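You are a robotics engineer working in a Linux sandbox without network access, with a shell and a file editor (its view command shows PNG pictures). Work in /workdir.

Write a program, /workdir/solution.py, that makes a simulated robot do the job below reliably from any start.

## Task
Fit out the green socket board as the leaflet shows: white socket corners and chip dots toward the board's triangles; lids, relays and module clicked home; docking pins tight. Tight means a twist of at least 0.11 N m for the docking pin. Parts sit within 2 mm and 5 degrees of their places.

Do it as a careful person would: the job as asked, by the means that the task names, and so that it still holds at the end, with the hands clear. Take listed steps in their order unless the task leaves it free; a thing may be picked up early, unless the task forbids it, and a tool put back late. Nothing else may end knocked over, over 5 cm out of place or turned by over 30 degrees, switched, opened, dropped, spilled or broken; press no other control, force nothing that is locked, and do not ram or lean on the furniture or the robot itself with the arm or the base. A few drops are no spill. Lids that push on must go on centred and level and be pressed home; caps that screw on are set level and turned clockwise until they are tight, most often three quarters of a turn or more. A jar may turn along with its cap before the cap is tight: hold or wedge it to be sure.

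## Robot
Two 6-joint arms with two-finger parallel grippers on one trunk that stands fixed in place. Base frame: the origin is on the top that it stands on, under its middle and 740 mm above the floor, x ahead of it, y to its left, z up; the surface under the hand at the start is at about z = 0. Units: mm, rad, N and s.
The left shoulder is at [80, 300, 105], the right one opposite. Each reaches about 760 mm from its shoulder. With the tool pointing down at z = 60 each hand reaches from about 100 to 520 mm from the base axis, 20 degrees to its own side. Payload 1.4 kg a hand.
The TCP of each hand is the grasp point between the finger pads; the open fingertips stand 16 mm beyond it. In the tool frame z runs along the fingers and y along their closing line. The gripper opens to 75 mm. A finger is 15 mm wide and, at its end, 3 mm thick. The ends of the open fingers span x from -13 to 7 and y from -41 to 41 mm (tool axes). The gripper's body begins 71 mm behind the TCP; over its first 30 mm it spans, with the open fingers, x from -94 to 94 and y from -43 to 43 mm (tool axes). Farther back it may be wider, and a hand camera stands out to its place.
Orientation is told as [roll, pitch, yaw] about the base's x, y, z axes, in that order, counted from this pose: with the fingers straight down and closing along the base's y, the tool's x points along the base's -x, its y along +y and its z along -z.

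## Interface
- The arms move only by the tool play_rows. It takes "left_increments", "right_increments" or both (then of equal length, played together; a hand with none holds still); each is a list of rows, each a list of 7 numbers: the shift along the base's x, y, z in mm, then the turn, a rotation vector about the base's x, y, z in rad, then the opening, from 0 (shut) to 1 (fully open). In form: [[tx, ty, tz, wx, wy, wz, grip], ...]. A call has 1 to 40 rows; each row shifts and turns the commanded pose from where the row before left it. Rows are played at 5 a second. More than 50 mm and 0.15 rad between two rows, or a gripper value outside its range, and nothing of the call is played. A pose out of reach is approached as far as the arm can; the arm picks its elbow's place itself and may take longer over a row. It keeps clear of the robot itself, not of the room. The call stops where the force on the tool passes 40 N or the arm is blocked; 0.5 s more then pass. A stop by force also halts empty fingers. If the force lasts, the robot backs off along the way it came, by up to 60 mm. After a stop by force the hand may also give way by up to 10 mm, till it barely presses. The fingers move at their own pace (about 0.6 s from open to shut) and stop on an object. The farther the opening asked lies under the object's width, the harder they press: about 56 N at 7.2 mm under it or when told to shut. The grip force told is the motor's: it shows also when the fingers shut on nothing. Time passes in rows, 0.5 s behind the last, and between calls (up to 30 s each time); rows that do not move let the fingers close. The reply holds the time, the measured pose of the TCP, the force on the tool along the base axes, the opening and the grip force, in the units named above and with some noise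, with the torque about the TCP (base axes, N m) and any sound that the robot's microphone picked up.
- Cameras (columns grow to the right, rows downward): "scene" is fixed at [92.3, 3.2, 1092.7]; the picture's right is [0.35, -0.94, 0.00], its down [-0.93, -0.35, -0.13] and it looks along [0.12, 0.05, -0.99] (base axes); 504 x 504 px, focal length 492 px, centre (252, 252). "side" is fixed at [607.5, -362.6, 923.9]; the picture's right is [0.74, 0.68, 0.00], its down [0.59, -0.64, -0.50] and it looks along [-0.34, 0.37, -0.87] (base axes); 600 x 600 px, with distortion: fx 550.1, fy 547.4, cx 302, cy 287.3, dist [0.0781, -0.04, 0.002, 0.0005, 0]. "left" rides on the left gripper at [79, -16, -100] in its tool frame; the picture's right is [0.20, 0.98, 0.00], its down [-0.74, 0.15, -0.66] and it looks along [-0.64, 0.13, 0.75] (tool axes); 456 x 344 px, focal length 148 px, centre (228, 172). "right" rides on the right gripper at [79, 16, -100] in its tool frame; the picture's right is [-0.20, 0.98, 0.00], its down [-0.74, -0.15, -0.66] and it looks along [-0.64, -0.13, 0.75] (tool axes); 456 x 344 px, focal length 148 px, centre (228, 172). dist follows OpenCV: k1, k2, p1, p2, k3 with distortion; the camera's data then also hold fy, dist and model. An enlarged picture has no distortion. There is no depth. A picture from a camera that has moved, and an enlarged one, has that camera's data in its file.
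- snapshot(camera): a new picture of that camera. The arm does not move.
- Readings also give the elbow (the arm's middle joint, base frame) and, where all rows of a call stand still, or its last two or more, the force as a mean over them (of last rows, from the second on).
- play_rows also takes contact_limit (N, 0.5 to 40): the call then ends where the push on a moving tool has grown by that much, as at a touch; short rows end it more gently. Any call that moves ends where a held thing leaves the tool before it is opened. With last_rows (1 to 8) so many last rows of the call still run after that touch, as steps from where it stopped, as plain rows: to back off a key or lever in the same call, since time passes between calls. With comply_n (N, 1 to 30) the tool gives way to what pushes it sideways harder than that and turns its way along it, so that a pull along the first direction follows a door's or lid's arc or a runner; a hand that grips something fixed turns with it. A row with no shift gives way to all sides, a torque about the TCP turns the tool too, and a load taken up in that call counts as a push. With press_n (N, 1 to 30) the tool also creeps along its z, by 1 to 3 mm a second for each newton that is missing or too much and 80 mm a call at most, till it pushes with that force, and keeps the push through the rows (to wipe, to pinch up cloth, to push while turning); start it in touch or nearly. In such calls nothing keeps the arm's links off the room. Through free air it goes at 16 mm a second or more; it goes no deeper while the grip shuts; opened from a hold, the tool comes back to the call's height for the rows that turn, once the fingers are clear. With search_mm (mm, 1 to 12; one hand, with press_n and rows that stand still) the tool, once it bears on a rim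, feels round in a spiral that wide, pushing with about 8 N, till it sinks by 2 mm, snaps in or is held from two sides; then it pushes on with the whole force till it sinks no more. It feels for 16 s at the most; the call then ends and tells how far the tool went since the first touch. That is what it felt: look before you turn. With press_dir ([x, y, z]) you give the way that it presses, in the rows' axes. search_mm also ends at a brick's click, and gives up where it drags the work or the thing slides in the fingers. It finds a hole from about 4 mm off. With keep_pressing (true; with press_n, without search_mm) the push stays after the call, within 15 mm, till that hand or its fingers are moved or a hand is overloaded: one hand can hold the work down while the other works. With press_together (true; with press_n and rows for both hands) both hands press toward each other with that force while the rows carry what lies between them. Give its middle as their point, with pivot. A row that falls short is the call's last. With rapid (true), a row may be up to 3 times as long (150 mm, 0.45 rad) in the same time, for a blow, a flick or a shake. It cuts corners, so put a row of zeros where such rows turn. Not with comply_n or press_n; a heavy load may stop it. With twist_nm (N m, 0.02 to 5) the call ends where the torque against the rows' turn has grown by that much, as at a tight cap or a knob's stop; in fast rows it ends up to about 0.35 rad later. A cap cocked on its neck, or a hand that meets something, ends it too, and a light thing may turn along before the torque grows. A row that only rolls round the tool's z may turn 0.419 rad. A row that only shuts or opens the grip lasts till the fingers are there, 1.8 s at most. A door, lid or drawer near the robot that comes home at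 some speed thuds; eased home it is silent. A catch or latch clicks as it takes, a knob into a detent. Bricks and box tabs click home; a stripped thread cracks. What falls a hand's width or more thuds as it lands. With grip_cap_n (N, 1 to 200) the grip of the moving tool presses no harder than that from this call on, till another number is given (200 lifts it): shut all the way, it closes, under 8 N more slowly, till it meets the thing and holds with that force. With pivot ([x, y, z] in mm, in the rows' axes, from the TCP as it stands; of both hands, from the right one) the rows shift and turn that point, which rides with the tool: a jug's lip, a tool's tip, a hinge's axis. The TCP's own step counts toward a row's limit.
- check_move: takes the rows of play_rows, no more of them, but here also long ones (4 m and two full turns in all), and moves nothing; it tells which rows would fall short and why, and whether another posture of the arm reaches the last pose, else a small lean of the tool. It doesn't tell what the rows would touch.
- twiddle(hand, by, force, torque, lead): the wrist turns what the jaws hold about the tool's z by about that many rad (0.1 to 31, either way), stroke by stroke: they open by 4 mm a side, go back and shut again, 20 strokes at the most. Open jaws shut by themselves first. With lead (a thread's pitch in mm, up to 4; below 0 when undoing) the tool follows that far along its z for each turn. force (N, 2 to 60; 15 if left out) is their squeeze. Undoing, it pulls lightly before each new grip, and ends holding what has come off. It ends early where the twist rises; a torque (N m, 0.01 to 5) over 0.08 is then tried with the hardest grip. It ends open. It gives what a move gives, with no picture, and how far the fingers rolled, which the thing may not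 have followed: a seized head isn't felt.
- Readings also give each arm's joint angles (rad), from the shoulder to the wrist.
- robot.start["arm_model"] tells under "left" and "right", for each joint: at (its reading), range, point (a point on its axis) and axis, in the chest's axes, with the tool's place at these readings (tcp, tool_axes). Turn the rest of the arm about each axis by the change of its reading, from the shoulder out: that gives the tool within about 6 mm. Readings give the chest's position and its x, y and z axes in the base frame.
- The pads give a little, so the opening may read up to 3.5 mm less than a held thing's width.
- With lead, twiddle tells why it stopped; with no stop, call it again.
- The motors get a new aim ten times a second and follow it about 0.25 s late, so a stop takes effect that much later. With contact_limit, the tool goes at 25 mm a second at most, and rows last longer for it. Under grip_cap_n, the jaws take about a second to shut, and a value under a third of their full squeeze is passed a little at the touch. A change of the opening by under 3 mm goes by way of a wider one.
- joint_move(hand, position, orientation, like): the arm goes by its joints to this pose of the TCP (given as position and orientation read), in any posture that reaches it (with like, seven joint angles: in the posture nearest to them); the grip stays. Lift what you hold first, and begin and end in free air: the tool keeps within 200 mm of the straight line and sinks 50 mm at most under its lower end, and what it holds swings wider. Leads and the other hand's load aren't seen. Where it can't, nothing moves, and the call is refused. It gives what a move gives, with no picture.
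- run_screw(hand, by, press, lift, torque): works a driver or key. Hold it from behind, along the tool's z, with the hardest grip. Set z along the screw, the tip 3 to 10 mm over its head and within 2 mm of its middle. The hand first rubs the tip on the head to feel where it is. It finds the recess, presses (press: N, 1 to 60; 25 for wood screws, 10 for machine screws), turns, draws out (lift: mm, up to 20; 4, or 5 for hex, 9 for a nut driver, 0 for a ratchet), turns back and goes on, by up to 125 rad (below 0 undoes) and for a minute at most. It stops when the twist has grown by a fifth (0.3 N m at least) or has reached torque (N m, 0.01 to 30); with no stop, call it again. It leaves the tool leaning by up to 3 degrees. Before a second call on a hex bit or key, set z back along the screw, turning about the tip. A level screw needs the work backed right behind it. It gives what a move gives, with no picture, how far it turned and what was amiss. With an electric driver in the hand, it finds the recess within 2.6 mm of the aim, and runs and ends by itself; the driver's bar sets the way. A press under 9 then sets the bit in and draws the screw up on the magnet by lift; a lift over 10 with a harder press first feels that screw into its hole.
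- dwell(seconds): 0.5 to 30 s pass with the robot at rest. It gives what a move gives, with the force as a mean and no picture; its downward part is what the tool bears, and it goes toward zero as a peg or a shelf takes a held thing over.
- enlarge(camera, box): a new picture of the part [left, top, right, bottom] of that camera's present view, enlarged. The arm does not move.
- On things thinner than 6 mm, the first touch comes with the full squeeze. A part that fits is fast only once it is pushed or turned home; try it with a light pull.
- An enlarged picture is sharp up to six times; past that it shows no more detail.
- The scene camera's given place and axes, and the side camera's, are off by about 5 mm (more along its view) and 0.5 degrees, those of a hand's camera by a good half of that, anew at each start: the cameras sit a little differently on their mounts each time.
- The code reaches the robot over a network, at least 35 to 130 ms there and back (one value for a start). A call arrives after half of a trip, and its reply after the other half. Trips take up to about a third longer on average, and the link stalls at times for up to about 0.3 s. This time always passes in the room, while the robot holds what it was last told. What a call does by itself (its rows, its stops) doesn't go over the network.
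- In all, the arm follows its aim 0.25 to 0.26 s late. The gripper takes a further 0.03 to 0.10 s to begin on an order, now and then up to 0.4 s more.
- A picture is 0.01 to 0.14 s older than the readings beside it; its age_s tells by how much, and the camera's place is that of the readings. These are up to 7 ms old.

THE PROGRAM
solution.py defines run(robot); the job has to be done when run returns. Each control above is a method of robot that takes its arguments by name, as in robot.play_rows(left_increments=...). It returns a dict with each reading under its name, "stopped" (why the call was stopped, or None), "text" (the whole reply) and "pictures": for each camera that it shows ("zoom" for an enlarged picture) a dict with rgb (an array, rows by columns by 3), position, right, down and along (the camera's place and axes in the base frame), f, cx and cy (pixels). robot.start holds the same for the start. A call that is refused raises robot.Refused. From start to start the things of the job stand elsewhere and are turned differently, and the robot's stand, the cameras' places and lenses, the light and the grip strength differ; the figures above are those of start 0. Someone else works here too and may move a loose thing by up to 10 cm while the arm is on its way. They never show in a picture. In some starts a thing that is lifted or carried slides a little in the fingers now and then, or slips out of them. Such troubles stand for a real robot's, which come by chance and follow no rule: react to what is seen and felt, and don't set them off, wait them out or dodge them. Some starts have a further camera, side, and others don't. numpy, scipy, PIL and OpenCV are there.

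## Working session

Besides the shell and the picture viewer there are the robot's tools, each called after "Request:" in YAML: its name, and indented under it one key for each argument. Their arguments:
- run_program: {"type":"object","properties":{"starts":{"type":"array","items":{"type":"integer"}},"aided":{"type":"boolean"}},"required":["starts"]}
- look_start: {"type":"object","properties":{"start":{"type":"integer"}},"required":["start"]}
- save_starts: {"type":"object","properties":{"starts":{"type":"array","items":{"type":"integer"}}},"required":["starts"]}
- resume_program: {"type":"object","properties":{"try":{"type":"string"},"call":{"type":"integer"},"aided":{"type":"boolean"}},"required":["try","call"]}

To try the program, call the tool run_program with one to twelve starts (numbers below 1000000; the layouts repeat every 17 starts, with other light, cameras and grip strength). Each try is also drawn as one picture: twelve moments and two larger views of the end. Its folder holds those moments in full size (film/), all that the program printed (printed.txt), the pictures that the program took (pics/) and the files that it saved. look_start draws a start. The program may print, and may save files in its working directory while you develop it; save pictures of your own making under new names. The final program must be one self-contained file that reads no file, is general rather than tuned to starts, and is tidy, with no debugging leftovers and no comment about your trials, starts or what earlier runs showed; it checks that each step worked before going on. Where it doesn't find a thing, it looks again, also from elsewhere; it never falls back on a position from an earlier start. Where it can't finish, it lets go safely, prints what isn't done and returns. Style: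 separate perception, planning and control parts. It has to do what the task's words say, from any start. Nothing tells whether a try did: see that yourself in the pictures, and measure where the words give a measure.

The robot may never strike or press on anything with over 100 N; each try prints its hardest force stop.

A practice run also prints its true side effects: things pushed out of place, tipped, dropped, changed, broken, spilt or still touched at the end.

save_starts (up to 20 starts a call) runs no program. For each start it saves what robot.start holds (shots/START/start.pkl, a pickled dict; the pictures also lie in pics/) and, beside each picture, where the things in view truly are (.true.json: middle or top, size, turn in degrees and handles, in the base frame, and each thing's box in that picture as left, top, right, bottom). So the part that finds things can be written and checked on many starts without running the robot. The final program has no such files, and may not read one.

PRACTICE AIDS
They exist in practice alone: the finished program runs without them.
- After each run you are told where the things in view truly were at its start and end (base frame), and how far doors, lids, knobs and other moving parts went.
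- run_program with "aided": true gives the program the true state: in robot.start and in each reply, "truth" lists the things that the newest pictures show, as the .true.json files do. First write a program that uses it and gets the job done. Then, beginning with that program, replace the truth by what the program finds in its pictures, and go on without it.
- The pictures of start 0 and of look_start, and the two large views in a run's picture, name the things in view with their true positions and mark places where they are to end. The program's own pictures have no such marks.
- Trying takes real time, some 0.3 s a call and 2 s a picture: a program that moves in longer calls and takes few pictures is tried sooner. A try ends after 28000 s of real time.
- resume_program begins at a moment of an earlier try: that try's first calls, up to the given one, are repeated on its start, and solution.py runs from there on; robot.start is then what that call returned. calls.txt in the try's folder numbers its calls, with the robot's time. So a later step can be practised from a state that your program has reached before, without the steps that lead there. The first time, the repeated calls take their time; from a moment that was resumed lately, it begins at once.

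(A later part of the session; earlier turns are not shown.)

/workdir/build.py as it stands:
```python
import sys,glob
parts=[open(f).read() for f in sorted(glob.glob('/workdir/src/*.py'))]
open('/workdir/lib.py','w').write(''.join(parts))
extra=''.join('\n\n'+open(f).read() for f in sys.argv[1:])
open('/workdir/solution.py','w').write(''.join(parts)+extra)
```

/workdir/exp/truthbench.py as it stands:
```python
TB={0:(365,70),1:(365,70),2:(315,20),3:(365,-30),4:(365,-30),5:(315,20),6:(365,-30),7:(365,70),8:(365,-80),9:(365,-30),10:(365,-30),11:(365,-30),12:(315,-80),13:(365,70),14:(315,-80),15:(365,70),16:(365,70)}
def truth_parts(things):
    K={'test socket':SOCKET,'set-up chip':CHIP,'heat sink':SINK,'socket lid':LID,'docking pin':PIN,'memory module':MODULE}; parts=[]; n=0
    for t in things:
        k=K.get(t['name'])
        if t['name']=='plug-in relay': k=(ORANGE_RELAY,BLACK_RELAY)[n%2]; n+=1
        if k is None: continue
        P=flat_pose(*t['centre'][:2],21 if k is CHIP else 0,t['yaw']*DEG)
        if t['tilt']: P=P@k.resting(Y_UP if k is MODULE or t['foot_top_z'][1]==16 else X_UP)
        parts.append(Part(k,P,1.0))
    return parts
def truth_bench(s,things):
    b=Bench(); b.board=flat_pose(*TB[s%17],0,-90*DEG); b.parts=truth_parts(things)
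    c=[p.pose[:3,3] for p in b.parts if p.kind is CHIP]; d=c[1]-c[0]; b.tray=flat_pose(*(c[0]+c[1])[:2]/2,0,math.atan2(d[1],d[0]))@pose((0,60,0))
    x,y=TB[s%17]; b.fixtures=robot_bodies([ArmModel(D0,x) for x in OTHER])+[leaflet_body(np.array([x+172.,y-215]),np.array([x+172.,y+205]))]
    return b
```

```bash
cd /workdir && cat src/70_arm.py src/72_hands.py src/74_survey.py
```

```text
# ======================================================================
# Control: one arm
# ======================================================================

FULL_OPENING = 75.0
TRAVEL_STEP = 42.0, 0.135


class Setback(Exception):
    """A step did not work out; the job looks again and goes on."""


class Link:
    """The robot's controls, with the newest readings kept at hand."""

    def __init__(self, robot):
        self.robot, self.readings = robot, robot.start
        self.clicks = 0     # how many have been heard

    def call(self, control, **arguments):
        try:
            reply = getattr(self.robot, control)(**arguments)
        except self.robot.Refused as refusal:
            raise Setback(f"{control} was refused: {refusal}") from refusal
        if "left_position" in reply:
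            self.readings = reply
        self.clicks += any(sound in str(reply.get("heard")) for sound in ("snap", "click"))
        return reply

    def enlarge(self, camera, box):
        return self.call("enlarge", camera=camera, box=[float(edge) for edge in box])["pictures"]["zoom"]


class Arm:
    """Moves and senses one hand. All poses here are true ones: the arm's model turns them into readings."""

    def __init__(self, link, side):
        self.link, self.side = link, side
        self.model = ArmModel(link.robot.start, side)
        self.opening = FULL_OPENING     # as last ordered
        self.part = None                # what it holds,
        self.hold = None                # that part's pose in the tool's frame,
        self.grip_width = None          # its width between the fingers,
        self.range_error = 0.0          # and how much farther from the camera it looks than it is

    def reading(self, name):
        return self.link.readings[f"{self.side}_{name}"]

    @property
    def joints(self):
        joints = self.model.nominal.solve(tool_reading(self.link.readings, self.side))
        return np.array(self.reading("joint angles"))[Kinematics.MOVING] if joints is None else joints

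    @property
    def pose(self):
        return self.model.actual.chain(self.joints)[0]

    @property
    def width(self):
        return self.reading("width")

    @property
    def load(self):
        """How hard the hand is pushed up."""
        return self.reading("contact_force")[2]

    @property
    def grasp(self):
        return Grasp(inverse(self.hold), self.grip_width)

    @property
    def held_pose(self):
        return self.pose @ self.hold

    @property
    def still_row(self):
        return [0.0] * 6 + [self.opening / FULL_OPENING]

    def rows(self, steps):
        tools = [self.model.nominal.chain(joints)[0] for joints in [self.joints, *steps]]
        return [[*map(float, np.concatenate(difference(a, b))), self.opening / FULL_OPENING] for a, b in zip(tools, tools[1:])]

    def play(self, rows, may_stop=False, **options):
        """Play rows; tells whether they ran to their end."""
        for first in range(0, len(rows), 40):
            stopped = self.link.call("play_rows", **{f"{self.side}_increments": rows[first:first + 40]}, **options)["stopped"]
            if self.part is not None and self.width < self.grip_width - 4.5:
                lost, self.part = self.part, None
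                raise Setback(f"the {lost.kind.name} slipped out of the {self.side} hand")
            if stopped and not may_stop:
                raise Setback(f"the {self.side} arm was stopped: {stopped}")
            if stopped:
                return False
        return True

    def follow(self, route):
        self.play(self.rows(joint_steps(self.model.nominal, route, *TRAVEL_STEP)))

    def visit(self, tools, **options):
        """Move through poses, one to a row."""
        steps = [self.model.actual.solve(tool) for tool in tools]
        if any(joints is None for joints in steps):
            raise Setback(f"the {self.side} arm cannot reach")
        return self.play(self.rows(steps), **options)

    def line(self, goal, step=12.0, **options):
        """Move straight to a pose, by `step` mm a row."""
        start = self.pose
        distance, angle = gap(start, goal)
        count = max(1, math.ceil(distance / step), math.ceil(angle / 0.06))
        return self.visit([between(start, goal, (k + 1) / count) for k in range(count)], **options)

    def nudge(self, offset, step=3.0, **options):
        """Shift the commanded pose, whether or not the hand is free to follow."""
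        return self.line(shifted(self.pose, offset), step, **options)

    def settle(self, goal, within=1.0, tries=3):
        """Correct for the give of the joints until the hand stands at a pose. The wrist sticks in turns of a degree."""
        for _ in range(tries):
            shift, spin = difference(self.pose, goal)
            if np.linalg.norm(spin) > 1.5 * DEG:
                self.line(goal)
            elif np.linalg.norm(shift) > within:
                self.nudge(shift)

    def press(self, force, **options):
        """Push straight down with a force, then ease off."""
        down = self.rows([self.model.actual.solve(shifted(self.pose, -EZ))])[0][:3]
        self.stand(8, may_stop=True, press_n=force, press_dir=down, **options)
        self.ease()

    def ease(self):
        """Lift the commanded pose until the hand barely bears on anything."""
        for _ in range(3):
            if self.load > 7:
                self.nudge(EZ * self.load / 4, may_stop=True)

    def stand(self, rows=1, **options):
        return self.play([self.still_row] * rows, **options)

    def set_opening(self, opening, **options):
        self.opening = float(np.clip(opening, 0, FULL_OPENING))
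        return self.stand(**options)

    def take(self, part, place, width):
        """Shut the fingers on a part at this pose; tells whether they hold it."""
        self.set_opening(0)
        if not -3.6 < self.width - width < 2.5:
            return False
        self.part, self.hold, self.grip_width = part, squared(part.kind, inverse(self.pose) @ place), width
        self.range_error = part.kind.range_error
        return True

    def let_go(self, opening):
        part, self.part = self.part, None
        self.set_opening(opening, may_stop=True)
        return part

    def look(self, middle, radius):
        """An enlarged picture from the hand's camera of a ball, with the camera's pose."""
        camera, wide = self.pose @ self.model.mount, self.model.wide
        local = transform(inverse(camera), middle)
        size = np.array([wide.width, wide.height])
        half = size / 2 * np.clip(2 * radius * wide.focal[0] / max(local[2], 1) / wide.height, 1 / 6, 1)
        centre = np.clip(wide.project(local) + 0.5, half, size - half)
        return View(self.link.enlarge(self.side, [*(centre - half), *(centre + half)])), camera

    @property
    def sight(self):
        """The direction from the camera to the held part."""
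        return unit(transform(self.held_pose, self.part.kind.middle) - (self.pose @ self.model.mount)[:3, 3])

    def update_hold(self, view, camera, screens, reaches):
        """Fit the held part in a close-up, searching ever wider; returns the pose in which it appears."""
        kind, error, fits = self.part.kind, self.sight * self.range_error, []
        for reach in reaches:
            if all(fit.support < 0.45 for fit in fits):
                fits.append(fit_held(kind, self.hold, shifted(self.pose, error), view, camera, [self.fingers(), *screens], reach))
        best = max(fits, key=lambda fit: fit.support)
        if best.support < 0.33:
            raise Setback(f"the {kind.name} does not sit between the fingers as it should")
        self.hold = inverse(self.pose) @ shifted(best.pose, -error)
        return best.pose

    def check_hold(self):
        view, camera = self.look(transform(self.held_pose, self.part.kind.middle), self.part.kind.radius + 12)
        self.update_hold(view, camera, [], (5, 12))

    def fingers(self, grow=1.0):
        """The fingers, as a screen for fits."""
        return finger_shape(round(self.width * 2) / 2), self.pose, grow


# ======================================================================
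# Control: both arms over the bench
# ======================================================================

class Hands:
    """Moves either arm through free air, clear of the things on the bench and of the other arm."""

    OUTWARD, INWARD = 28 * DEG, -38 * DEG

    def __init__(self, link, bench):
        self.link, self.bench = link, bench
        self.arms = {side: Arm(link, side) for side in OTHER}
        self.models = {side: arm.model for side, arm in self.arms.items()}

    def other(self, arm):
        return self.arms[OTHER[arm.side]]

    def mover(self, arm, bodies=None):
        other = self.other(arm)
        bodies = self.bench.bodies() if bodies is None else bodies
        if other.part is not None:
            bodies = bodies + [(solid, other.held_pose, 1.0) for solid in other.part.kind.hull]
        load = None if arm.part is None else transform(arm.hold, arm.part.kind.points)
        opening = max(arm.opening, arm.width)
        return Mover(arm.model, Clutter(bodies + arm_bodies(other.model, other.joints, other.width)), opening, load)

    def rows_together(self, steps):
        """Rows that take the hands through these joint angles and end together."""
        rows = {side: self.arms[side].rows(joints) for side, joints in steps.items()}
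        count = max(map(len, rows.values()))
        return {f"{side}_increments": [self.arms[side].still_row] * (count - len(rows[side])) + rows[side] for side in rows}

    def _passes(self, routes):
        """Whether the robot's own guard against meeting itself lets the hands take these routes."""
        steps = {side: joint_steps(self.models[side].nominal, route, 110.0, 0.45) for side, route in routes.items()}
        try:
            reply = self.link.call("check_move", **self.rows_together(steps))
        except Setback:
            return True
        return not any(f"{side} hand would fall short" in reply for side in routes)

    def allows(self, tools):
        """Whether the robot lets the hands come down through these poses. It is asked only where they are near its body."""
        routes, near = {}, len(tools) > 1
        for side, poses in tools.items():
            arm, offset = self.arms[side], poses[0][:2, 3] - self.models[side].base
            heading = math.atan2(offset[1], offset[0]) * (1 if side == "left" else -1)
            via = self.rest_pose(arm, np.clip(heading, -45 * DEG, 45 * DEG), 240)
            routes[side] = [arm.joints] + [arm.model.actual.solve(tool) for tool in (via, *poses)]
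            near |= any(min(math.dist(tool[:2, 3], arm.model.base), math.hypot(*tool[:2, 3])) < GUARDED for tool in poses)
        return not near or self._passes(routes)

    def travel(self, arm, goal, bodies=None):
        route = self.mover(arm, bodies).route(arm.joints, goal, lambda route: self._passes({arm.side: route}))
        if route is None:
            raise Setback(f"the {arm.side} arm finds no free way")
        arm.follow(route)

    @staticmethod
    def rest_pose(arm, heading, radius=205, height=140):
        """The hand pointing down, at a heading that counts outward from straight ahead."""
        heading *= 1 if arm.side == "left" else -1
        position = arm.model.base + radius * np.array([math.cos(heading), math.sin(heading)])
        return pose([*position, height], rotation(EZ * heading) @ TOOL_DOWN)

    def park(self, arm, heading=OUTWARD):
        goal = self.rest_pose(arm, heading)
        distance, angle = gap(arm.pose, goal)
        if distance > 30 or angle > 0.2:
            self.travel(arm, goal)

    def swing(self, heading):
        """Swing both hands, high over the table, to one heading."""
        steps = {side: joint_steps(arm.model.nominal, [arm.joints, arm.model.actual.solve(self.rest_pose(arm, heading))], *TRAVEL_STEP)
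                 for side, arm in self.arms.items()}
        reply = self.link.call("play_rows", **self.rows_together(steps))
        if reply["stopped"]:
            raise Setback(f"the arms were stopped on their way: {reply['stopped']}")


class Calibration:
    """Finds how an arm truly stands, from its camera's views of its own fingers and of the board."""

    VIEWS = [(0, 22, 0, 290), (-75, 0, 0, 230), (-40, 30, -25, 260), (0, -10, 0, 230), (40, 30, 25, 260), (75, 0, 0, 230)]

    def __init__(self, hands, arm):
        self.hands, self.arm, self.model, self.board = hands, arm, arm.model, hands.bench.board
        self.middle = transform(self.board, EZ * PCB_TOP)
        self.bodies = [(box(900, 400, 0, 500, 0, 370), self.board, 0.0), (box(2000, 2000, 0, 55), np.eye(4), 0.0),
                       (octagon(110, 0, 1200), np.eye(4), 0.0)]

    def sight_fingers(self):
        arm = self.arm
        view, camera = arm.look(transform(arm.pose, [-10, 0, -5]), 52)
        fit = search_shape(arm.fingers()[0], arm.pose, spread(3, 0.3 * DEG), view, camera, 8)
        if fit.support > 0.3:
            self.model.finger_sight = transform(inverse(camera) @ fit.pose, PAD)
            self.model.calibrate()

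    def viewpoint(self, roll, tilt, bank, distance):
        heading = math.atan2(*(self.middle[:2] - self.model.base)[::-1])
        axes = Rotation.from_euler("ZYX", [heading, -tilt * DEG, bank * DEG]).as_matrix() @ rotation(EZ * roll * DEG) @ TOOL_DOWN
        sight = unit(self.model.mount[:3, 2] + EZ * 1.1) * distance + self.model.mount[:3, 3]
        return self.hands.mover(self.arm, self.bodies).leaned(pose(self.middle - axes @ sight, axes), self.middle, room=12)

    def sight_board(self):
        rough = not self.model.board_sights
        view, camera = self.arm.look(self.middle, 135 if rough else 100)
        yaws = np.array([-7, -3.5, 0, 3.5, 7] if rough else [-3, 0, 3]) * DEG
        fit = search_shape(BOARD_SHAPE, self.board, spread(20, 5 * DEG), view, camera, 60 if rough else 25,
                           [self.arm.fingers()], yaws, 3 if rough else 2)
        if fit.support > 0.4:
            self.model.board_sights.append((self.arm.joints, inverse(camera) @ fit.pose, self.board))
            self.model.calibrate()

    def run(self):
        self.sight_fingers()
        for view in self.VIEWS:
            goal = self.viewpoint(*view)
            if goal is not None:
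                self.hands.travel(self.arm, goal, self.bodies)
                self.arm.stand()
                self.sight_board()
        self.hands.travel(self.arm, self.hands.rest_pose(self.arm, Hands.OUTWARD), self.bodies)


# ======================================================================
# Control: looking over the bench
# ======================================================================

class Survey:
    """Keeps the record of the bench true to what the cameras show."""

    TILES = 3

    def __init__(self, hands):
        self.hands, self.link, self.bench = hands, hands.link, hands.bench
        self.wide = View(self.link.robot.start["pictures"]["scene"])
        self.camera = self.wide.frame
        self.first = None           # the map from before any part was moved
        self.hidden = []            # strangers that the parked arms hide
        self.blind_spots = None     # points of the table that the fixed camera does not see

    def _screens(self, looking=None):
        """The robot, as far as it can hide things; `looking` is the arm whose own camera is used."""
        bodies = list(self.bench.fixtures)
        for arm in self.hands.arms.values():
            bodies += [(solid, frame, grow) for solid, frame, grow in arm_bodies(arm.model, arm.joints, arm.width)
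                       if arm is not looking or solid.depth(transform(inverse(frame) @ arm.pose, arm.model.mount[:3, 3])) < -30]
        return bodies

    def _scene_map(self):
        width, height = self.wide.width / self.TILES, self.wide.height / self.TILES
        view = stitched([[self.link.enlarge("scene", [column * width, row * height, (column + 1) * width, (row + 1) * height])
                          for column in range(self.TILES)] for row in range(self.TILES)])
        return TableMap(view, self.camera, self._screens())

    def _inward_map(self):
        self.hands.swing(Hands.INWARD)
        table = self._scene_map()
        self.hands.swing(Hands.OUTWARD)
        return table

    def find_board(self):
        """Find the board, and level the fixed camera by it."""
        for heading in (Hands.OUTWARD, Hands.INWARD, Hands.OUTWARD * 1.3):
            self.hands.swing(heading)
            fit = self._scene_map().find_board()
            if fit is not None:
                self.bench.board = flat_pose(*fit.pose[:2, 3], 0, yaw_of(fit.pose))
                self.camera = self.bench.board @ inverse(fit.pose) @ self.camera
                return self.hands.swing(Hands.OUTWARD)
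        raise Setback("the board is not to be seen")

    def first_look(self):
        bench = self.bench
        bench.fixtures = robot_bodies(self.hands.models.values())
        tables = [self._scene_map(), self._inward_map()]
        bench.fixtures += list(filter(None, [table.find_leaflet(bench) for table in tables]))[:1]
        self._set_tray([table.find_tray(bench) for table in tables])
        spare = discover([PartFinder(table, bench) for table in tables], bench)
        self.first = tables[0]
        self.hidden = [body for body in tables[1].find_strangers(bench) if not self.first.shows(body[0].corners.mean(0)[None])[0]]
        self.hidden += [(solid, part.pose, 1.0) for part in spare for solid in part.kind.hull]
        self._set_strangers(self.first)
        spots = self._spots()
        self.blind_spots = spots[~np.any([table.shows(spots, 14) for table in tables], 0)]
        self._search(self.blind_spots, KINDS)

    def _set_tray(self, fits):
        best = max(filter(None, fits), key=lambda fit: fit.evidence, default=None)
        if best is not None:
            self.bench.tray = flat_pose(*best.pose[:2, 3], 0, yaw_of(best.pose))

    def _set_strangers(self, table=None):
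        """Note what else stands on the table; what has turned out to be a part is no stranger."""
        def strange(body):
            middle = transform(body[1], body[0].corners.mean(0))
            return all(math.dist(middle[:2], part.middle[:2]) > part.kind.radius + 8 for part in self.bench.parts)

        self.hidden = list(filter(strange, self.hidden))
        self.bench.strangers = table.find_strangers(self.bench) + self.hidden if table else list(filter(strange, self.bench.strangers))

    def _follow_carriers(self, table):
        """Notice where the board or the tray has been shifted."""
        bench = self.bench
        fit = table.track(BOARD_SHAPE, bench.board, bench.screens())
        fit = fit if fit.support > 0.45 else table.find_board(bench.screens()) or fit
        if fit.support > 0.45 and (gap(fit.pose, bench.board) > np.array([1.5, 0.8 * DEG])).any():
            bench.move_board(flat_pose(*fit.pose[:2, 3], 0, yaw_of(fit.pose)))
        if bench.tray is None or table.track(TRAY_SHAPE, bench.tray, bench.screens()).evidence < 0:
            self._set_tray([table.find_tray(bench)])

    def _review(self, table):
        """Forget the parts that have gone from their places, and find those that are missing."""
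        finder = PartFinder(table, self.bench, self.first)
        for part in list(self.bench.parts):
            if not part.mounted and not finder.still_there(part):
                self.bench.parts.remove(part)
        discover([finder], self.bench)

    def refresh(self):
        for arm in self.hands.arms.values():
            self.hands.park(arm)
        table = self._scene_map()
        self._follow_carriers(table)
        self._review(table)
        self._set_strangers(table)

    def find(self, kind):
        """Look for a part of this kind from more and more places, until one is found."""
        def again():
            self.bench.phantoms.clear()
            self.refresh()

        for look in (lambda: self._review(self._inward_map()), lambda: self._search(self.blind_spots, [kind]), again,
                     lambda: self._search(self._spots(), [kind])):
            if not self.bench.loose(kind):
                look()
        self._set_strangers()

    def _spots(self):
        """Points all over the table at which a part could lie."""
        spots = at_height(list(itertools.product(range(40, 630, 20), range(-480, 481, 20))), 12)
        fixtures = Clutter(self.bench.fixtures)
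        return np.array([spot for spot in spots if within_reach(*spot[:2]) and fixtures.room(spot[None], 8) > 0])

    def _search(self, spots, kinds):
        """Look at these points with the hands' cameras, for as long as parts of these kinds are missing."""
        while len(spots) and any(self.bench.missing(kind) > 0 for kind in kinds):
            near = np.linalg.norm(spots[:, None] - spots, axis=2) < 75
            densest = (near.sum(1) / (150 + np.linalg.norm(spots[:, :2] - [250, 0], axis=1))).argmax()
            table = self._look_at(spots[densest])
            done = near[densest] if table is None else table.shows(spots, 14) | (np.linalg.norm(spots - spots[densest], axis=1) < 25)
            spots = spots[~done]
            if table is not None:
                discover([PartFinder(table, self.bench)], self.bench)
                self._set_strangers()

    def _look_at(self, target):
        """A map from a hand's camera of the table round a point; None where no hand can see it."""
        for arm, tool in viewpoints(self.hands, target):
            try:
                self.hands.park(self.hands.other(arm))
                self.hands.travel(arm, tool)
            except Setback:
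                continue
            arm.stand()
            view, camera = arm.look(target, 95)
            return TableMap(view, camera, self._screens(arm))
        return None


def viewpoints(hands, target):
    """Arms and their poses, the best first, from which a hand's camera shows the table round a point."""
    options, probes = [], at_height(circle(50, *target[:2], 8), target[2])
    for arm, radius, heading, roll in itertools.product(hands.arms.values(), (210, 290, 370), range(-60, 31, 15), range(-100, 101, 50)):
        tool = hands.rest_pose(arm, heading * DEG, radius, 150) @ turn(EZ, roll * DEG)
        camera, wide = tool @ arm.model.mount, arm.model.wide
        local = transform(inverse(camera), target)
        if local[2] > 0 and wide.contains(wide.project(local), 30) and np.linalg.norm(local) < 480:
            bodies = hands.bench.fixtures + [(solid, tool, 6.0) for solid in hand_at(arm.side, arm.width).solids[:-2]]
            hidden = np.any([solid.hides(*(transform(inverse(frame), points) for points in (camera[:3, 3], probes)), grow)
                             for solid, frame, grow in bodies], 0)
            options.append((np.linalg.norm(local) ** 2 / local[2] + 900 * hidden.mean(), arm, tool))
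    for cost, arm, tool in sorted(options, key=lambda option: option[0])[:12]:
        if cost < 1000 and hands.mover(arm).fits(tool, 15):
            yield arm, tool
```

```bash
cd /workdir && cat exp/plan3.py exp/dbg.py && time ./py exp/plan3.py 0 8 1 2 2>&1 | tail -70
```

```text
from tools import *
import sys,time
exec(open('exp/truthbench.py').read())
M={x:ArmModel(D0,x) for x in('left','right')}
def allows(tools):
    for side,ts in tools.items():
        for T in ts:
            r=np.linalg.norm(T[:2,3]-M[side].base); lean=-T[:2,2]@unit(T[:2,3]-M[side].base)
            if r<135-80*max(lean,0)+60*max(-lean,0) or np.linalg.norm(T[:2,3])<100: return False
    return True
def solve(b,part,seat,log):
    for hop in range(4):
        for sl in (0,1.5):
            P=Planner(b,M,allows,part,seat,sl); pk=P.pick()
            if pk: break
        if not pk: log.append('NONE'); return False
        log.append(f'{pk.side[0]}{"*"*(sl>0)}({pk.cost:.1f} lean{math.degrees(math.acos(-pk.tool[2,2])):.0f} gap{(pk.opening-pk.grasp.width)/2:.0f})'); side,g=pk.side,pk.grasp
        while True:
            st=Planner(b,M,allows,part,seat,1.0).onward(side,g)
            if st is None: log.append('STUCK'); return False
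            if isinstance(st,Handover): side,g=OTHER[side],st.grasp; log.append('hand')
            elif st.mounts: log.append(f'mount(lean{math.degrees(math.acos(-st.tool[2,2])):.0f} gap{(st.opening-g.width)/2:.0f})'); return True
            else: part.pose=st.place; log.append(f'stage{st.place[:2,3].round()}{nearest_axis(st.place[2,:3])}'); break
    return False
for s in map(int,sys.argv[1:]):
    b=truth_bench(s,truth(s)); t00=time.time()
    for step in leaflet_steps():
        left=list(step)
        while left:
            t0=time.time(); parts=b.loose(left[0].kind)
            C={(i,j):(lambda x:x.cost if x else 20)(Planner(b,M,allows,p,q).straight()) for i,p in enumerate(parts) for j,q in enumerate(left)}
            i,j=min(C,key=lambda k:(C[k]+C.get((1-k[0],1-k[1]),0),C[k])); part,seat=parts[i],left.pop(j); log=[]; at=part.middle.round()
            ok=solve(b,part,seat,log); part.pose=b.board@seat.place; part.mounted=True; part.doubt=0
            if len(log)>2 or not ok or time.time()-t0>8 or '*' in log[0]: print(s,part.kind.name,at[:2],' '.join(log),'%.0fs'%(time.time()-t0),flush=True)
    print(s,'total %.0fs'%(time.time()-t00),flush=True)
# ---- dev trace (appended by build.py) ----
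import time,os,sys,pickle,traceback,functools
from PIL import Image
_T=open('trace.txt','w',buffering=1); NC=[0]; T0=time.time(); DEPTH=[0]; JOB=[None]
def tr(*a): _T.write(f'{NC[0]:4d} '+' '*DEPTH[0]+' '.join(map(str,a))+'\n')
def f1(x,n=1): return '['+' '.join(f'{v:.{n}f}' for v in np.ravel(x))+']'
def dd(a,b): s,r=difference(a,b); return f1(s,1)+f1(r/DEG,1)
_print=print
def print(*a): tr('PRINT',*a); _print(NC[0],*a)
_call=Link.call; LOOK=[None,[]]
def flush():
    if LOOK[0] is not None and LOOK[1]:
        view,cam,n=LOOK[0]; im=cv2.resize(view.rgb,None,fx=1.5,fy=1.5,interpolation=cv2.INTER_CUBIC)
        for k,(tag,shape,place,scr) in enumerate(LOOK[1]):
            o=Outline(view,cam,shape,place,scr)
            for u in np.round((o.pixels+.5)*1.5-.5).astype(int): im[max(0,u[1]):u[1]+2,max(0,u[0]):u[0]+1]=[(255,0,255),(255,255,0),(0,255,255)][k%3]
        Image.fromarray(im).save(f'o{n:04d}_{LOOK[1][0][0]}.jpg',quality=82)
    LOOK[0]=None; LOOK[1]=[]
def call(self,control,**a):
    NC[0]+=1; r=_call(self,control,**a)
    if control=='play_rows':
        x={k:v for k,v in r.items() if not k.startswith(('left_','right_','chest')) and 'joints allow' not in k and k not in('t','stopped','text','pictures','truth')}
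        if r['stopped'] or x: tr('  !!',r['stopped'] or '',x or '')
    return r
Link.call=call
_look=Arm.look
def look(self,*a):
    flush(); v,c=_look(self,*a); LOOK[0]=(v,c,NC[0]); return v,c
Arm.look=look
def _fit(name,shape,scr,guess):
    f=globals()[name]
    @functools.wraps(f)
    def g(*a,**k):
        r=f(*a,**k)
        if r is not None and LOOK[0] is not None and sys._getframe(1).f_code.co_name not in('fit_resting','fit_held','fit_board','find_slab','recognise'):
            LOOK[1].append((name[-5:].strip('_'),shape(a),r.pose,scr(a))); tr(f'  {name} {r.support:.2f} len {r.length:.0f}',dd(guess(a),r.pose) if guess else nearest_axis(r.pose[2,:3]))
        return r
    globals()[name]=g
_fit('fit_resting',lambda a:a[0].shape,lambda a:a[4],lambda a:a[1])
_fit('recognise',lambda a:a[0].shape,lambda a:a[4],None)
_fit('fit_held',lambda a:a[0].shape,lambda a:a[5],lambda a:a[2]@a[1])
_fit('fit_seated',lambda a:a[0].shape,lambda a:a[4],lambda a:a[1])
_fit('fit_board',lambda a:BOARD_SHAPE,lambda a:a[3],lambda a:a[0])
_fit('search_shape',lambda a:a[0],lambda a:a[6] if len(a)>6 else [],lambda a:a[1])
def show(x):
    if isinstance(x,Access): return f'Acc({x.side} w{x.grasp.width} gap{(x.opening-x.grasp.width)/2:.0f} lean{math.degrees(math.acos(min(1,-x.tool[2,2]))):.0f} at{f1(x.place[:3,3],0)} c{x.cost:.1f}{" mounts"*x.mounts})'
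    if isinstance(x,Handover): return f'Handover(w{x.grasp.width} c{x.cost:.1f})'
    if isinstance(x,Part): return f'{x.kind.name}{f1(x.middle,0)}{"" if x.up==UP else x.up}'
    if isinstance(x,(Seat,Kind)): return x.name
    if isinstance(x,Arm): return x.side
    if isinstance(x,(list,tuple)): return '('+', '.join(map(show,x))+')'
    if isinstance(x,np.ndarray): return f1(x[:3,3] if x.shape==(4,4) else x) if x.size<=16 else f'{len(x)} pts'
    if isinstance(x,float): return f'{x:.2f}'
    return str(x) if isinstance(x,(bool,int,str,type(None),np.bool_)) else ''
def watch(cls,*names,after=None,quiet=False):
    for name in names:
        def make(f,name):
            def g(self,*a,**k):
                t=time.process_time()
                if not quiet: tr(name,*map(show,a)); DEPTH[0]+=1
                try: r=f(self,*a,**k)
                except Setback as e: tr('SETBACK',e); raise
                finally: DEPTH[0]-=not quiet
                t=time.process_time()-t
                if quiet or after or (r is not None and show(r)) or t>8: tr('=',name,show(r),after(self,a,r) if after else '',f'cpu {t:.0f}s' if t>3 else '')
                return r
            return g
        setattr(cls,name,make(getattr(cls,name),name))
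def force(arm): return f'F{f1(arm.reading("contact_force"),0)} w{arm.width}'
watch(Job,'choose','work'); watch(Handling,'pick','set_down','hand_over'); watch(Mounting,'mount','_insert'); watch(Survey,'_look_at')
watch(Mounting,'_measure',quiet=True,after=lambda s,a,r:'OFF '+dd(r,a[0].held_pose)+' '+force(a[0]))
watch(Mounting,'_click_home','_slide_home','_comes_free',quiet=True,after=lambda s,a,r:f're {a[0].range_error:.1f} '+force(a[0]))
watch(Arm,'press',quiet=True,after=lambda s,a,r:force(s))
_lg=Arm.let_go
def let_go(self,o):
    f=sys._getframe(1)
    if f.f_code.co_name=='mount':
        M=f.f_locals['self']; h=self.hold; g=M._measure(self,f.f_locals['place']); s_,r=difference(g,self.held_pose); al=unit(self.sight*[1,1,0])
        tr(f'SEATED {self.part.kind.name} along {s_@al:.1f} across {s_@np.cross(EZ,al):.1f} h {s_[2]:.1f} re {self.range_error:.1f} sz {self.sight[2]:.2f}',f1(r/DEG),force(self)); self.hold=h
    return _lg(self,o)
Arm.let_go=let_go
_al=Hands.allows
def allows(self,tools):
    r=_al(self,tools)
    if not r: tr('refused',{s:f1(p[-1][:3,3],0) for s,p in tools.items()})
    return r
Hands.allows=allows
watch(Arm,'take',quiet=True,after=lambda s,a,r:force(s))
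watch(Screwing,'_stroke',quiet=True,after=lambda s,a,r:f'tq {a[0].reading("wrist_torque")[2]} '+force(a[0])); watch(Screwing,'_sight',quiet=True)
def drawmap(t,bench,name):
    im=(np.exp(t.logarithms)).clip(0,255).astype(np.uint8).copy(); im[~t.seen]=im[~t.seen]//3+np.array([50,0,50],np.uint8)
    for bodies,c in ((bench.bodies(strangers=False),(255,255,0)),(bench.strangers,(255,0,255))):
        for solid,f,g in bodies:
            P=transform(f,solid.corners); P=P[P[:,2]<P[:,2].min()+1] if c[1]==0 else P
            cv2.polylines(im,[cv2.convexHull(np.round(t.cells(P)[:,::-1]).astype(np.int32))],True,c,1)
    Image.fromarray(im[::-1,::-1]).save(name,quality=85)
_discover=discover
def discover(finders,bench):
    n=len(bench.parts); r=_discover(finders,bench)
    if len(bench.parts)>n: tr('found',*map(show,bench.parts[n:]),'| missing',[k.name for k in KINDS if bench.missing(k)>0],'spare',len(r))
    elif any(bench.missing(k)>0 for k in KINDS): tr('missing',[k.name for k in KINDS if bench.missing(k)>0])
    for k,F in enumerate(finders): drawmap(F.table,bench,f'm{NC[0]:04d}_{k}.jpg')
    return r
_still=PartFinder.still_there
def still(self,p):
    r=_still(self,p)
    if not r: tr('GONE',show(p))
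    return r
PartFinder.still_there=still
watch(Bench,'move_board',quiet=True,after=lambda s,a,r:f1(s.board[:2,3]))
def save(job):
    b,h,S=job.bench,job.hands,job.survey; first=S.first
    small=type('M',(),{})
    D=dict(nc=NC[0],start=START[0],board=b.board,tray=b.tray,fixtures=b.fixtures,strangers=b.strangers,hidden=S.hidden,blind=S.blind_spots,camera=S.camera,
      parts=[(KINDS.index(p.kind),p.pose,p.doubt,p.mounted) for p in b.parts],seats=[[b.parts.index(s.part) if s.part else None for s in st] for st in job.steps],
      arms={s:(a.model.errors,a.opening) for s,a in h.arms.items()})
    for k in ('fixtures','strangers','hidden'): D[k]=[(so.corners.reshape(2,-1,3),f,g) for so,f,g in D[k]]
    if not os.path.exists('first.pkl'): pickle.dump((first.logarithms.astype(np.float16),first.seen),open('first.pkl','wb'))
    if len(glob.glob('state*.pkl')): D['start']=None
    pickle.dump(D,open(f'state{NC[0]}.pkl','wb')); tr('STATE',NC[0],'t',h.link.readings['t'],'real %.0f cpu %.0f'%(time.time()-T0,time.process_time()))
import glob; START=[None]
_refresh=Survey.refresh
def refresh(self):
    if not any(a.part for a in self.hands.arms.values()) and sys._getframe(1).f_code.co_name=='work': save(JOB[0])
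    _refresh(self)
Survey.refresh=refresh
def load(robot,path):
    D=pickle.load(open(path,'rb')); d=os.path.dirname(path); now=robot.start
    START[0]=next(x for x in (pickle.load(open(p,'rb'))['start'] for p in glob.glob(d+'/state*.pkl')) if x)
    class R: start=START[0]
    job=Job(R); job.hands.link.robot=robot; job.hands.link.readings=now if 'left_position' in now else robot.dwell(seconds=.5); b,S=job.bench,job.survey; NC[0]=D['nc']
    for k in ('fixtures','strangers','hidden'): D[k]=[(Solid('',*c),f,g) for c,f,g in D[k]]
    b.board,b.tray,b.fixtures,b.strangers,S.hidden,S.blind_spots,S.camera=[D[k] for k in('board','tray','fixtures','strangers','hidden','blind','camera')]
    b.parts=[Part(KINDS[k],*x) for k,*x in D['parts']]; S.first=type('M',(),{})(); S.first.logarithms,S.first.seen=pickle.load(open(d+'/first.pkl','rb'))
    for st,ix in zip(job.steps,D['seats']):
        for s,i in zip(st,ix): s.part=None if i is None else b.parts[i]
    for s,a in job.hands.arms.items(): a.model.set_errors(D['arms'][s][0]); a.opening=D['arms'][s][1]
    job.prepare=lambda:None
    return job
CFG={}
if os.path.exists('/workdir/cfg.py'): exec(open('/workdir/cfg.py').read())
def run(robot):
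    if robot.start.get('t',0)>1 or 'arm_model' not in robot.start: job=load(robot,CFG['state'])
    else: START[0]=robot.start; job=Job(robot)
    JOB[0]=job
    if 'skip' in CFG: job.steps=[[] if k in CFG['skip'] else st for k,st in enumerate(job.steps)]
    if 'hook' in CFG: CFG['hook'](job)
    try: job.run()
    except BaseException: tr(traceback.format_exc()); raise
    finally: flush(); _print('calls',NC[0],'t',job.hands.link.readings['t'],'real %.0f cpu %.0f'%(time.time()-T0,time.process_time()))
0 socket [490.  48.] l(9.1 lean24 gap6) stage[195. -90.](0, 0, 1) l(1.2 lean0 gap6) mount(lean0 gap6) 0s
0 black relay [277. -61.] l(13.0 lean8 gap6) hand mount(lean32 gap6) 6s
0 module [ 498. -205.] r(12.2 lean16 gap6) hand mount(lean8 gap6) 2s
0 total 24s
8 black relay [ 124. -335.] NONE 2s
8 module [ 248. -419.] r(16.3 lean8 gap6) hand mount(lean24 gap6) 3s
8 total 16s
1 module [512. -42.] l(19.9 lean24 gap6) stage[218. -13.](0, 1, 0) l(11.6 lean0 gap6) hand mount(lean24 gap6) 26s
1 total 41s
2 module [ 463. -149.] r(18.9 lean8 gap6) stage[195. -60.](0, 1, 0) l(11.5 lean0 gap6) hand mount(lean8 gap6) 25s
2 total 40s
real	2m1.190s
user	2m0.363s
sys	0m0.115s
```

Request:
run_program:
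  starts: [34,37,38,39,41,43]

```text
start 34: the program ran to its end; ended at 2647 s after 2259 calls; force stops 2, the hardest at 44 N; side effects: none; picture: runs/025_start34/film.png
truly, at the start (base frame, mm): test socket middle [490.0, 48.0, 8.0], turned 68.0 degrees; set-up chip middle [305.0, -132.0, 23.0], turned -180.0 degrees; heat sink middle [498.0, 192.0, 14.0], turned -33.0 degrees; test socket middle [321.0, 342.0, 8.0], turned -106.0 degrees; set-up chip middle [305.0, -204.0, 23.0], turned -90.0 degrees; heat sink middle [534.0, 399.0, 14.0], turned -66.0 degrees; socket lid middle [200.0, 9.0, 9.0], turned 153.0 degrees; docking pin middle [141.0, 128.0, 26.0], turned -175.0 degrees; socket lid middle [457.0, 368.0, 9.0], turned -122.0 degrees; docking pin middle [177.0, -191.0, 26.0], turned 22.0 degrees; plug-in relay middle [483.0, -130.0, 16.0], turned 135.0 degrees; plug-in relay middle [562.0, -244.0, 16.0], turned 65.0 degrees; plug-in relay middle [500.0, -44.0, 16.0], turned -81.0 degrees; plug-in relay middle [277.0, -61.0, 11.0], turned 100.0 degrees; memory module middle [498.0, -205.0, 6.0], turned 94.0 degrees; relay and chip board middle [365.0, -168.0, 11.0], turned -90.0 degrees
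truly, at the end (base frame, mm): test socket middle [346.0, 45.0, 26.0], turned -89.0 degrees; set-up chip middle [345.0, 129.0, 31.0], turned -89.0 degrees; heat sink middle [347.0, 45.0, 47.0], turned -179.0 degrees; test socket middle [345.0, 129.0, 26.0], turned -89.0 degrees; set-up chip middle [346.0, 45.0, 31.0], turned -89.0 degrees; heat sink middle [346.0, 129.0, 47.0], turned 1.0 degrees; socket lid middle [346.0, 45.0, 33.0], turned -179.0 degrees; docking pin middle [344.0, 190.0, 42.0], turned 143.0 degrees; socket lid middle [345.0, 129.0, 33.0], turned -89.0 degrees; docking pin middle [347.0, -16.0, 42.0], turned -64.0 degrees; plug-in relay middle [200.0, -8.0, 11.0], turned 71.0 degrees; plug-in relay middle [417.0, 20.0, 35.0], turned 91.0 degrees; plug-in relay middle [176.0, 0.0, 11.0], turned 156.0 degrees; plug-in relay middle [416.0, 123.0, 35.0], turned -89.0 degrees; memory module middle [416.0, 88.0, 34.0], turned 90.0 degrees; suction cup middle [329.0, 495.0, 21.0], turned -90.0 degrees
563 Setback: the left arm finds no free way.
574 Setback: the left arm finds no free way.
585 Setback: the left arm finds no free way.
596 Setback: the left arm finds no free way.
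702 Setback: the left arm finds no free way.
713 Setback: the left arm finds no free way.
724 Setback: the left arm finds no free way.
735 Setback: the left arm finds no free way.
746 Setback: the left arm finds no free way.
757 Setback: the left arm finds no free way.
768 Setback: the left arm finds no free way.
779 Setback: the left arm finds no free way.
1245 Setback: the black relay in K2 does not go in.
1273 Setback: the black relay is not where it was.
1458 Setback: the black relay in K2 does not go in.
1635 Setback: the black relay in K2 does not go in.
1794 Setback: the black relay in K2 does not go in.
1801 Setback: the left arm was stopped: stopped in row 3 (left hand): the force on the tool passed its limit at 44 N (the readings are from after the stop); the commanded pose is now the measured one.
1809 Setback: the left arm was stopped: stopped in row 1 (left hand): the force on the tool passed its limit at 42 N (the readings are from after the stop); the commanded pose is now the measured one.
1972 Setback: the black relay in K2 does not go in.
2142 Setback: the black relay in K2 does not sit in its place.
2259 The board is fitted out.
calls 2259 t 2647.1 real 5346 cpu 175

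start 37: the program ran to its end; ended at 1190 s after 1120 calls; force stops 0; side effects: none; picture: runs/025_start37/film.png
truly, at the start (base frame, mm): test socket middle [215.0, 147.0, 8.0], turned -22.0 degrees; set-up chip middle [306.0, -225.0, 23.0], turned 180.0 degrees; heat sink middle [421.0, 165.0, 14.0], turned 13.0 degrees; test socket middle [100.0, 159.0, 8.0], turned -138.0 degrees; set-up chip middle [306.0, -297.0, 23.0], turned -90.0 degrees; heat sink middle [470.0, 239.0, 14.0], turned -176.0 degrees; socket lid middle [256.0, 324.0, 9.0], turned 87.0 degrees; docking pin middle [212.0, 20.0, 26.0], turned 20.0 degrees; socket lid middle [303.0, 197.0, 9.0], turned -13.0 degrees; docking pin middle [232.0, -284.0, 26.0], turned 135.0 degrees; plug-in relay middle [395.0, -450.0, 16.0], turned 170.0 degrees; plug-in relay middle [481.0, 174.0, 16.0], turned -52.0 degrees; plug-in relay middle [444.0, -383.0, 16.0], turned 79.0 degrees; plug-in relay middle [479.0, -2.0, 16.0], turned -49.0 degrees; memory module middle [339.0, -399.0, 6.0], turned -60.0 degrees; relay and chip board middle [366.0, -261.0, 11.0], turned -90.0 degrees
truly, at the end (base frame, mm): test socket middle [343.0, -72.0, 26.0], turned -90.0 degrees; heat sink middle [343.0, 12.0, 47.0], turned 0.0 degrees; test socket middle [343.0, 12.0, 26.0], turned -90.0 degrees; set-up chip middle [344.0, 12.0, 31.0], turned -90.0 degrees; heat sink middle [343.0, -72.0, 47.0], turned 180.0 degrees; socket lid middle [343.0, -72.0, 33.0], turned 0.0 degrees; docking pin middle [343.0, 73.0, 42.0], turned -142.0 degrees; socket lid middle [343.0, 12.0, 33.0], turned 0.0 degrees; docking pin middle [343.0, -133.0, 42.0], turned -102.0 degrees; plug-in relay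 middle [413.0, 38.0, 35.0], turned -90.0 degrees; plug-in relay middle [413.0, 5.0, 35.0], turned -90.0 degrees; plug-in relay middle [413.0, -65.0, 35.0], turned 90.0 degrees; plug-in relay middle [413.0, -98.0, 35.0], turned -90.0 degrees; memory module middle [413.0, -30.0, 34.0], turned -90.0 degrees; suction cup middle [329.0, 395.0, 21.0], turned -90.0 degrees; suction cup middle [329.0, 437.0, 21.0], turned -90.0 degrees
466 Setback: the chip on site 2 does not sit in its place.
619 Setback: the lid slipped out of the left hand.
700 Setback: the heat sink is not where it was.
727 Setback: the heat sink slipped out of the left hand.
1120 The board is fitted out.
calls 1120 t 1189.9 real 1827 cpu 101

start 38: the program ran to its end; ended at 9 s after 30 calls; force stops 0; side effects: none; picture: runs/025_start38/film.png
truly, at the start (base frame, mm): test socket middle [354.0, 211.0, 8.0], turned -66.0 degrees; set-up chip middle [292.0, -212.0, 23.0], turned -176.0 degrees; heat sink middle [440.0, 198.0, 14.0], turned -80.0 degrees; test socket middle [144.0, 147.0, 8.0], turned 27.0 degrees; set-up chip middle [297.0, -284.0, 23.0], turned -86.0 degrees; heat sink middle [210.0, 333.0, 14.0], turned -3.0 degrees; socket lid middle [243.0, 162.0, 9.0], turned 70.0 degrees; docking pin middle [349.0, -371.0, 26.0], turned -36.0 degrees; socket lid middle [382.0, 302.0, 9.0], turned 93.0 degrees; docking pin middle [548.0, -359.0, 26.0], turned -29.0 degrees; plug-in relay middle [180.0, -355.0, 16.0], turned -48.0 degrees; plug-in relay middle [497.0, -252.0, 16.0], turned 59.0 degrees; plug-in relay middle [175.0, 6.0, 16.0], turned -23.0 degrees; plug-in relay middle [178.0, -308.0, 16.0], turned -25.0 degrees; memory module middle [208.0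, -183.0, 6.0], turned -89.0 degrees; thumb nut middle [381.0, 395.0, 17.0], turned -90.0 degrees
truly, at the end (base frame, mm): test socket middle [354.0, 211.0, 8.0], turned -66.0 degrees; set-up chip middle [292.0, -212.0, 23.0], turned -176.0 degrees; heat sink middle [440.0, 198.0, 14.0], turned -80.0 degrees; test socket middle [144.0, 147.0, 8.0], turned 27.0 degrees; set-up chip middle [297.0, -284.0, 23.0], turned -86.0 degrees; heat sink middle [210.0, 333.0, 14.0], turned -3.0 degrees; socket lid middle [243.0, 162.0, 9.0], turned 70.0 degrees; docking pin middle [349.0, -371.0, 26.0], turned -36.0 degrees; socket lid middle [382.0, 302.0, 9.0], turned 93.0 degrees; docking pin middle [548.0, -359.0, 26.0], turned -29.0 degrees; plug-in relay middle [180.0, -355.0, 16.0], turned -48.0 degrees; plug-in relay middle [497.0, -252.0, 16.0], turned 59.0 degrees; plug-in relay middle [175.0, 6.0, 16.0], turned -23.0 degrees; plug-in relay middle [178.0, -308.0, 16.0], turned -25.0 degrees; memory module middle [208.0, -183.0, 6.0], turned -89.0 degrees; suction cup middle [329.0, 395.0, 21.0], turned -90.0 degrees
30 Gave up: the board is not to be seen.
30 Not done: left docking pin, right docking pin, socket on site 1, socket on site 2, chip on site 1, chip on site 2, lid on site 1, lid on site 2, heat sink on site 1, heat sink on site 2, orange relay in K1, orange relay in K3, black relay in K2, black relay in K4, module in the ID slot.
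calls 30 t 8.5 real 27 cpu 1

start 39: the program ran to its end; ended at 3431 s after 13324 calls; force stops 0; side effects: none; picture: runs/025_start39/film.png
truly, at the start (base frame, mm): test socket middle [114.0, 38.0, 8.0], turned 25.0 degrees; set-up chip middle [255.0, -182.0, 23.0], turned 180.0 degrees; heat sink middle [47.0, 154.0, 14.0], turned -43.0 degrees; test socket middle [220.0, 203.0, 8.0], turned 51.0 degrees; set-up chip middle [255.0, -254.0, 23.0], turned -90.0 degrees; heat sink middle [183.0, 348.0, 14.0], turned 138.0 degrees; socket lid middle [386.0, 212.0, 9.0], turned -126.0 degrees; docking pin middle [451.0, 47.0, 26.0], turned -124.0 degrees; socket lid middle [400.0, 351.0, 9.0], turned 81.0 degrees; docking pin middle [445.0, -92.0, 26.0], turned -43.0 degrees; plug-in relay middle [421.0, -32.0, 16.0], turned 48.0 degrees; plug-in relay middle [470.0, -166.0, 16.0], turned 101.0 degrees; plug-in relay middle [465.0, -42.0, 16.0], turned -103.0 degrees; plug-in relay middle [179.0, -280.0, 16.0], turned -149.0 degrees; memory module middle [380.0, -117.0, 6.0], turned 12.0 degrees; relay and chip board middle [315.0, -218.0, 11.0], turned -90.0 degrees
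truly, at the end (base frame, mm): test socket middle [292.0, -23.0, 26.0], turned -90.0 degrees; set-up chip middle [292.0, 61.0, 31.0], turned -90.0 degrees; heat sink middle [47.0, 154.0, 14.0], turned -43.0 degrees; test socket middle [292.0, 61.0, 26.0], turned -90.0 degrees; set-up chip middle [292.0, -23.0, 31.0], turned -90.0 degrees; heat sink middle [292.0, 62.0, 47.0], turned 0.0 degrees; socket lid middle [292.0, 61.0, 33.0], turned -90.0 degrees; docking pin middle [292.0, 122.0, 42.0], turned 86.0 degrees; socket lid middle [292.0, -23.0, 33.0], turned 0.0 degrees; docking pin middle [293.0, -84.0, 42.0], turned -22.0 degrees; plug-in relay middle [363.0, -15.0, 35.0], turned 90.0 degrees; plug-in relay middle [363.0, -48.0, 35.0], turned -90.0 degrees; plug-in relay middle [362.0, 88.0, 35.0], turned -90.0 degrees; plug-in relay middle [362.0, 55.0, 35.0], turned -90.0 degrees; memory module middle [362.0, 20.0, 34.0], turned 90.0 degrees; suction cup middle [279.0, 445.0, 21.0], turned -90.0 degrees
531 Setback: the chip on site 1 does not sit in its place.
2384 Setback: the right arm finds no free way.
3135 Setback: the right arm finds no free way.
3866 Setback: the right arm finds no free way.
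4577 Setback: the right arm finds no free way.
5420 Setback: the right arm finds no free way.
6243 Setback: the right arm finds no free way.
7046 Setback: the right arm finds no free way.
7829 Setback: the right arm finds no free way.
11424 Setback: no hand can get a heat sink to its seat.
12195 Setback: the right arm finds no free way.
12946 Setback: the right arm finds no free way.
13324 Not done: heat sink on site 2.
calls 13324 t 3430.8 real 7385 cpu 256

start 41: the program ran to its end; ended at 1181 s after 1069 calls; force stops 0; side effects: none; picture: runs/025_start41/film.png
truly, at the start (base frame, mm): test socket middle [391.0, 247.0, 8.0], turned -110.0 degrees; set-up chip middle [305.0, -132.0, 23.0], turned 180.0 degrees; heat sink middle [457.0, 397.0, 14.0], turned -77.0 degrees; test socket middle [271.0, 320.0, 8.0], turned -150.0 degrees; set-up chip middle [305.0, -204.0, 23.0], turned -90.0 degrees; heat sink middle [497.0, 30.0, 14.0], turned 170.0 degrees; socket lid middle [496.0, 176.0, 9.0], turned -60.0 degrees; docking pin middle [219.0, 22.0, 26.0], turned 112.0 degrees; socket lid middle [188.0, 136.0, 9.0], turned -129.0 degrees; docking pin middle [192.0, -221.0, 26.0], turned 170.0 degrees; plug-in relay middle [233.0, 70.0, 16.0], turned -107.0 degrees; plug-in relay middle [479.0, -34.0, 16.0], turned 26.0 degrees; plug-in relay middle [480.0, -81.0, 16.0], turned 127.0 degrees; plug-in relay middle [544.0, -214.0, 16.0], turned 94.0 degrees; memory module middle [222.0, -60.0, 6.0], turned -32.0 degrees; relay and chip board middle [365.0, -168.0, 11.0], turned -90.0 degrees
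truly, at the end (base frame, mm): test socket middle [343.0, 28.0, 26.0], turned -90.0 degrees; set-up chip middle [344.0, 113.0, 31.0], turned -90.0 degrees; heat sink middle [343.0, 28.0, 47.0], turned 180.0 degrees; test socket middle [343.0, 113.0, 26.0], turned -90.0 degrees; heat sink middle [344.0, 113.0, 47.0], turned 0.0 degrees; socket lid middle [343.0, 28.0, 33.0], turned 0.0 degrees; docking pin middle [344.0, 173.0, 42.0], turned 156.0 degrees; socket lid middle [343.0, 113.0, 33.0], turned -90.0 degrees; docking pin middle [343.0, -33.0, 42.0], turned 96.0 degrees; plug-in relay middle [413.0, 138.0, 35.0], turned -90.0 degrees; plug-in relay middle [413.0, 105.0, 35.0], turned -90.0 degrees; plug-in relay middle [413.0, 35.0, 35.0], turned 90.0 degrees; plug-in relay middle [413.0, 2.0, 35.0], turned 90.0 degrees; memory module middle [413.0, 70.0, 34.0], turned 90.0 degrees; suction cup middle [329.0, 495.0, 21.0], turned -90.0 degrees; suction cup middle [329.0, 537.0, 21.0], turned -90.0 degrees
668 Setback: the heat sink is not where it was.
1069 The board is fitted out.
calls 1069 t 1180.8 real 1776 cpu 91

start 43: the program ran to its end; ended at 1441 s after 6234 calls; force stops 0; side effects: none; picture: runs/025_start43/film.png
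truly, at the start (base frame, mm): test socket middle [124.0, -12.0, 8.0], turned -129.0 degrees; set-up chip middle [324.0, -235.0, 23.0], turned 175.0 degrees; heat sink middle [517.0, 313.0, 14.0], turned 148.0 degrees; test socket middle [245.0, 178.0, 8.0], turned -152.0 degrees; set-up chip middle [319.0, -307.0, 23.0], turned -95.0 degrees; heat sink middle [399.0, 293.0, 14.0], turned -88.0 degrees; socket lid middle [362.0, 184.0, 9.0], turned 138.0 degrees; docking pin middle [170.0, -251.0, 26.0], turned -15.0 degrees; socket lid middle [131.0, 172.0, 9.0], turned 40.0 degrees; docking pin middle [247.0, 86.0, 26.0], turned 70.0 degrees; plug-in relay middle [251.0, -151.0, 16.0], turned 24.0 degrees; plug-in relay middle [480.0, -122.0, 16.0], turned -100.0 degrees; plug-in relay middle [484.0, -4.0, 16.0], turned 28.0 degrees; plug-in relay middle [595.0, -244.0, 16.0], turned 58.0 degrees; memory module middle [153.0, -108.0, 6.0], turned -180.0 degrees; relay and chip board middle [381.0, -276.0, 11.0], turned -95.0 degrees
truly, at the end (base frame, mm): test socket middle [343.0, -72.0, 26.0], turned -90.0 degrees; set-up chip middle [343.0, -72.0, 31.0], turned -90.0 degrees; heat sink middle [517.0, 313.0, 14.0], turned 148.0 degrees; test socket middle [343.0, 12.0, 26.0], turned -90.0 degrees; set-up chip middle [342.0, 12.0, 31.0], turned -90.0 degrees; heat sink middle [342.0, 12.0, 47.0], turned 0.0 degrees; socket lid middle [343.0, 12.0, 33.0], turned -180.0 degrees; docking pin middle [343.0, -133.0, 42.0], turned 107.0 degrees; socket lid middle [131.0, 172.0, 9.0], turned 40.0 degrees; docking pin middle [343.0, 73.0, 42.0], turned 73.0 degrees; plug-in relay middle [413.0, -65.0, 35.0], turned 90.0 degrees; plug-in relay middle [413.0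, 5.0, 35.0], turned -90.0 degrees; plug-in relay middle [413.0, 38.0, 35.0], turned 90.0 degrees; plug-in relay middle [413.0, -98.0, 35.0], turned 90.0 degrees; memory module middle [413.0, -30.0, 34.0], turned 90.0 degrees; suction cup middle [329.0, 395.0, 21.0], turned -90.0 degrees
422 Setback: the socket slipped out of the left hand.
516 Setback: the chip on site 2 does not sit in its place.
563 Setback: the chip on site 1 does not sit in its place.
1167 Setback: the right arm finds no free way.
1618 Setback: the right arm finds no free way.
2069 Setback: the right arm finds no free way.
2520 Setback: the right arm finds no free way.
2971 Setback: the right arm finds no free way.
3422 Setback: the right arm finds no free way.
3873 Setback: the right arm finds no free way.
4324 Setback: the right arm finds no free way.
4775 Setback: the right arm finds no free way.
5226 Setback: the right arm finds no free way.
5677 Setback: the right arm finds no free way.
6234 Not done: lid on site 2, heat sink on site 2.
calls 6234 t 1440.7 real 3346 cpu 147
```

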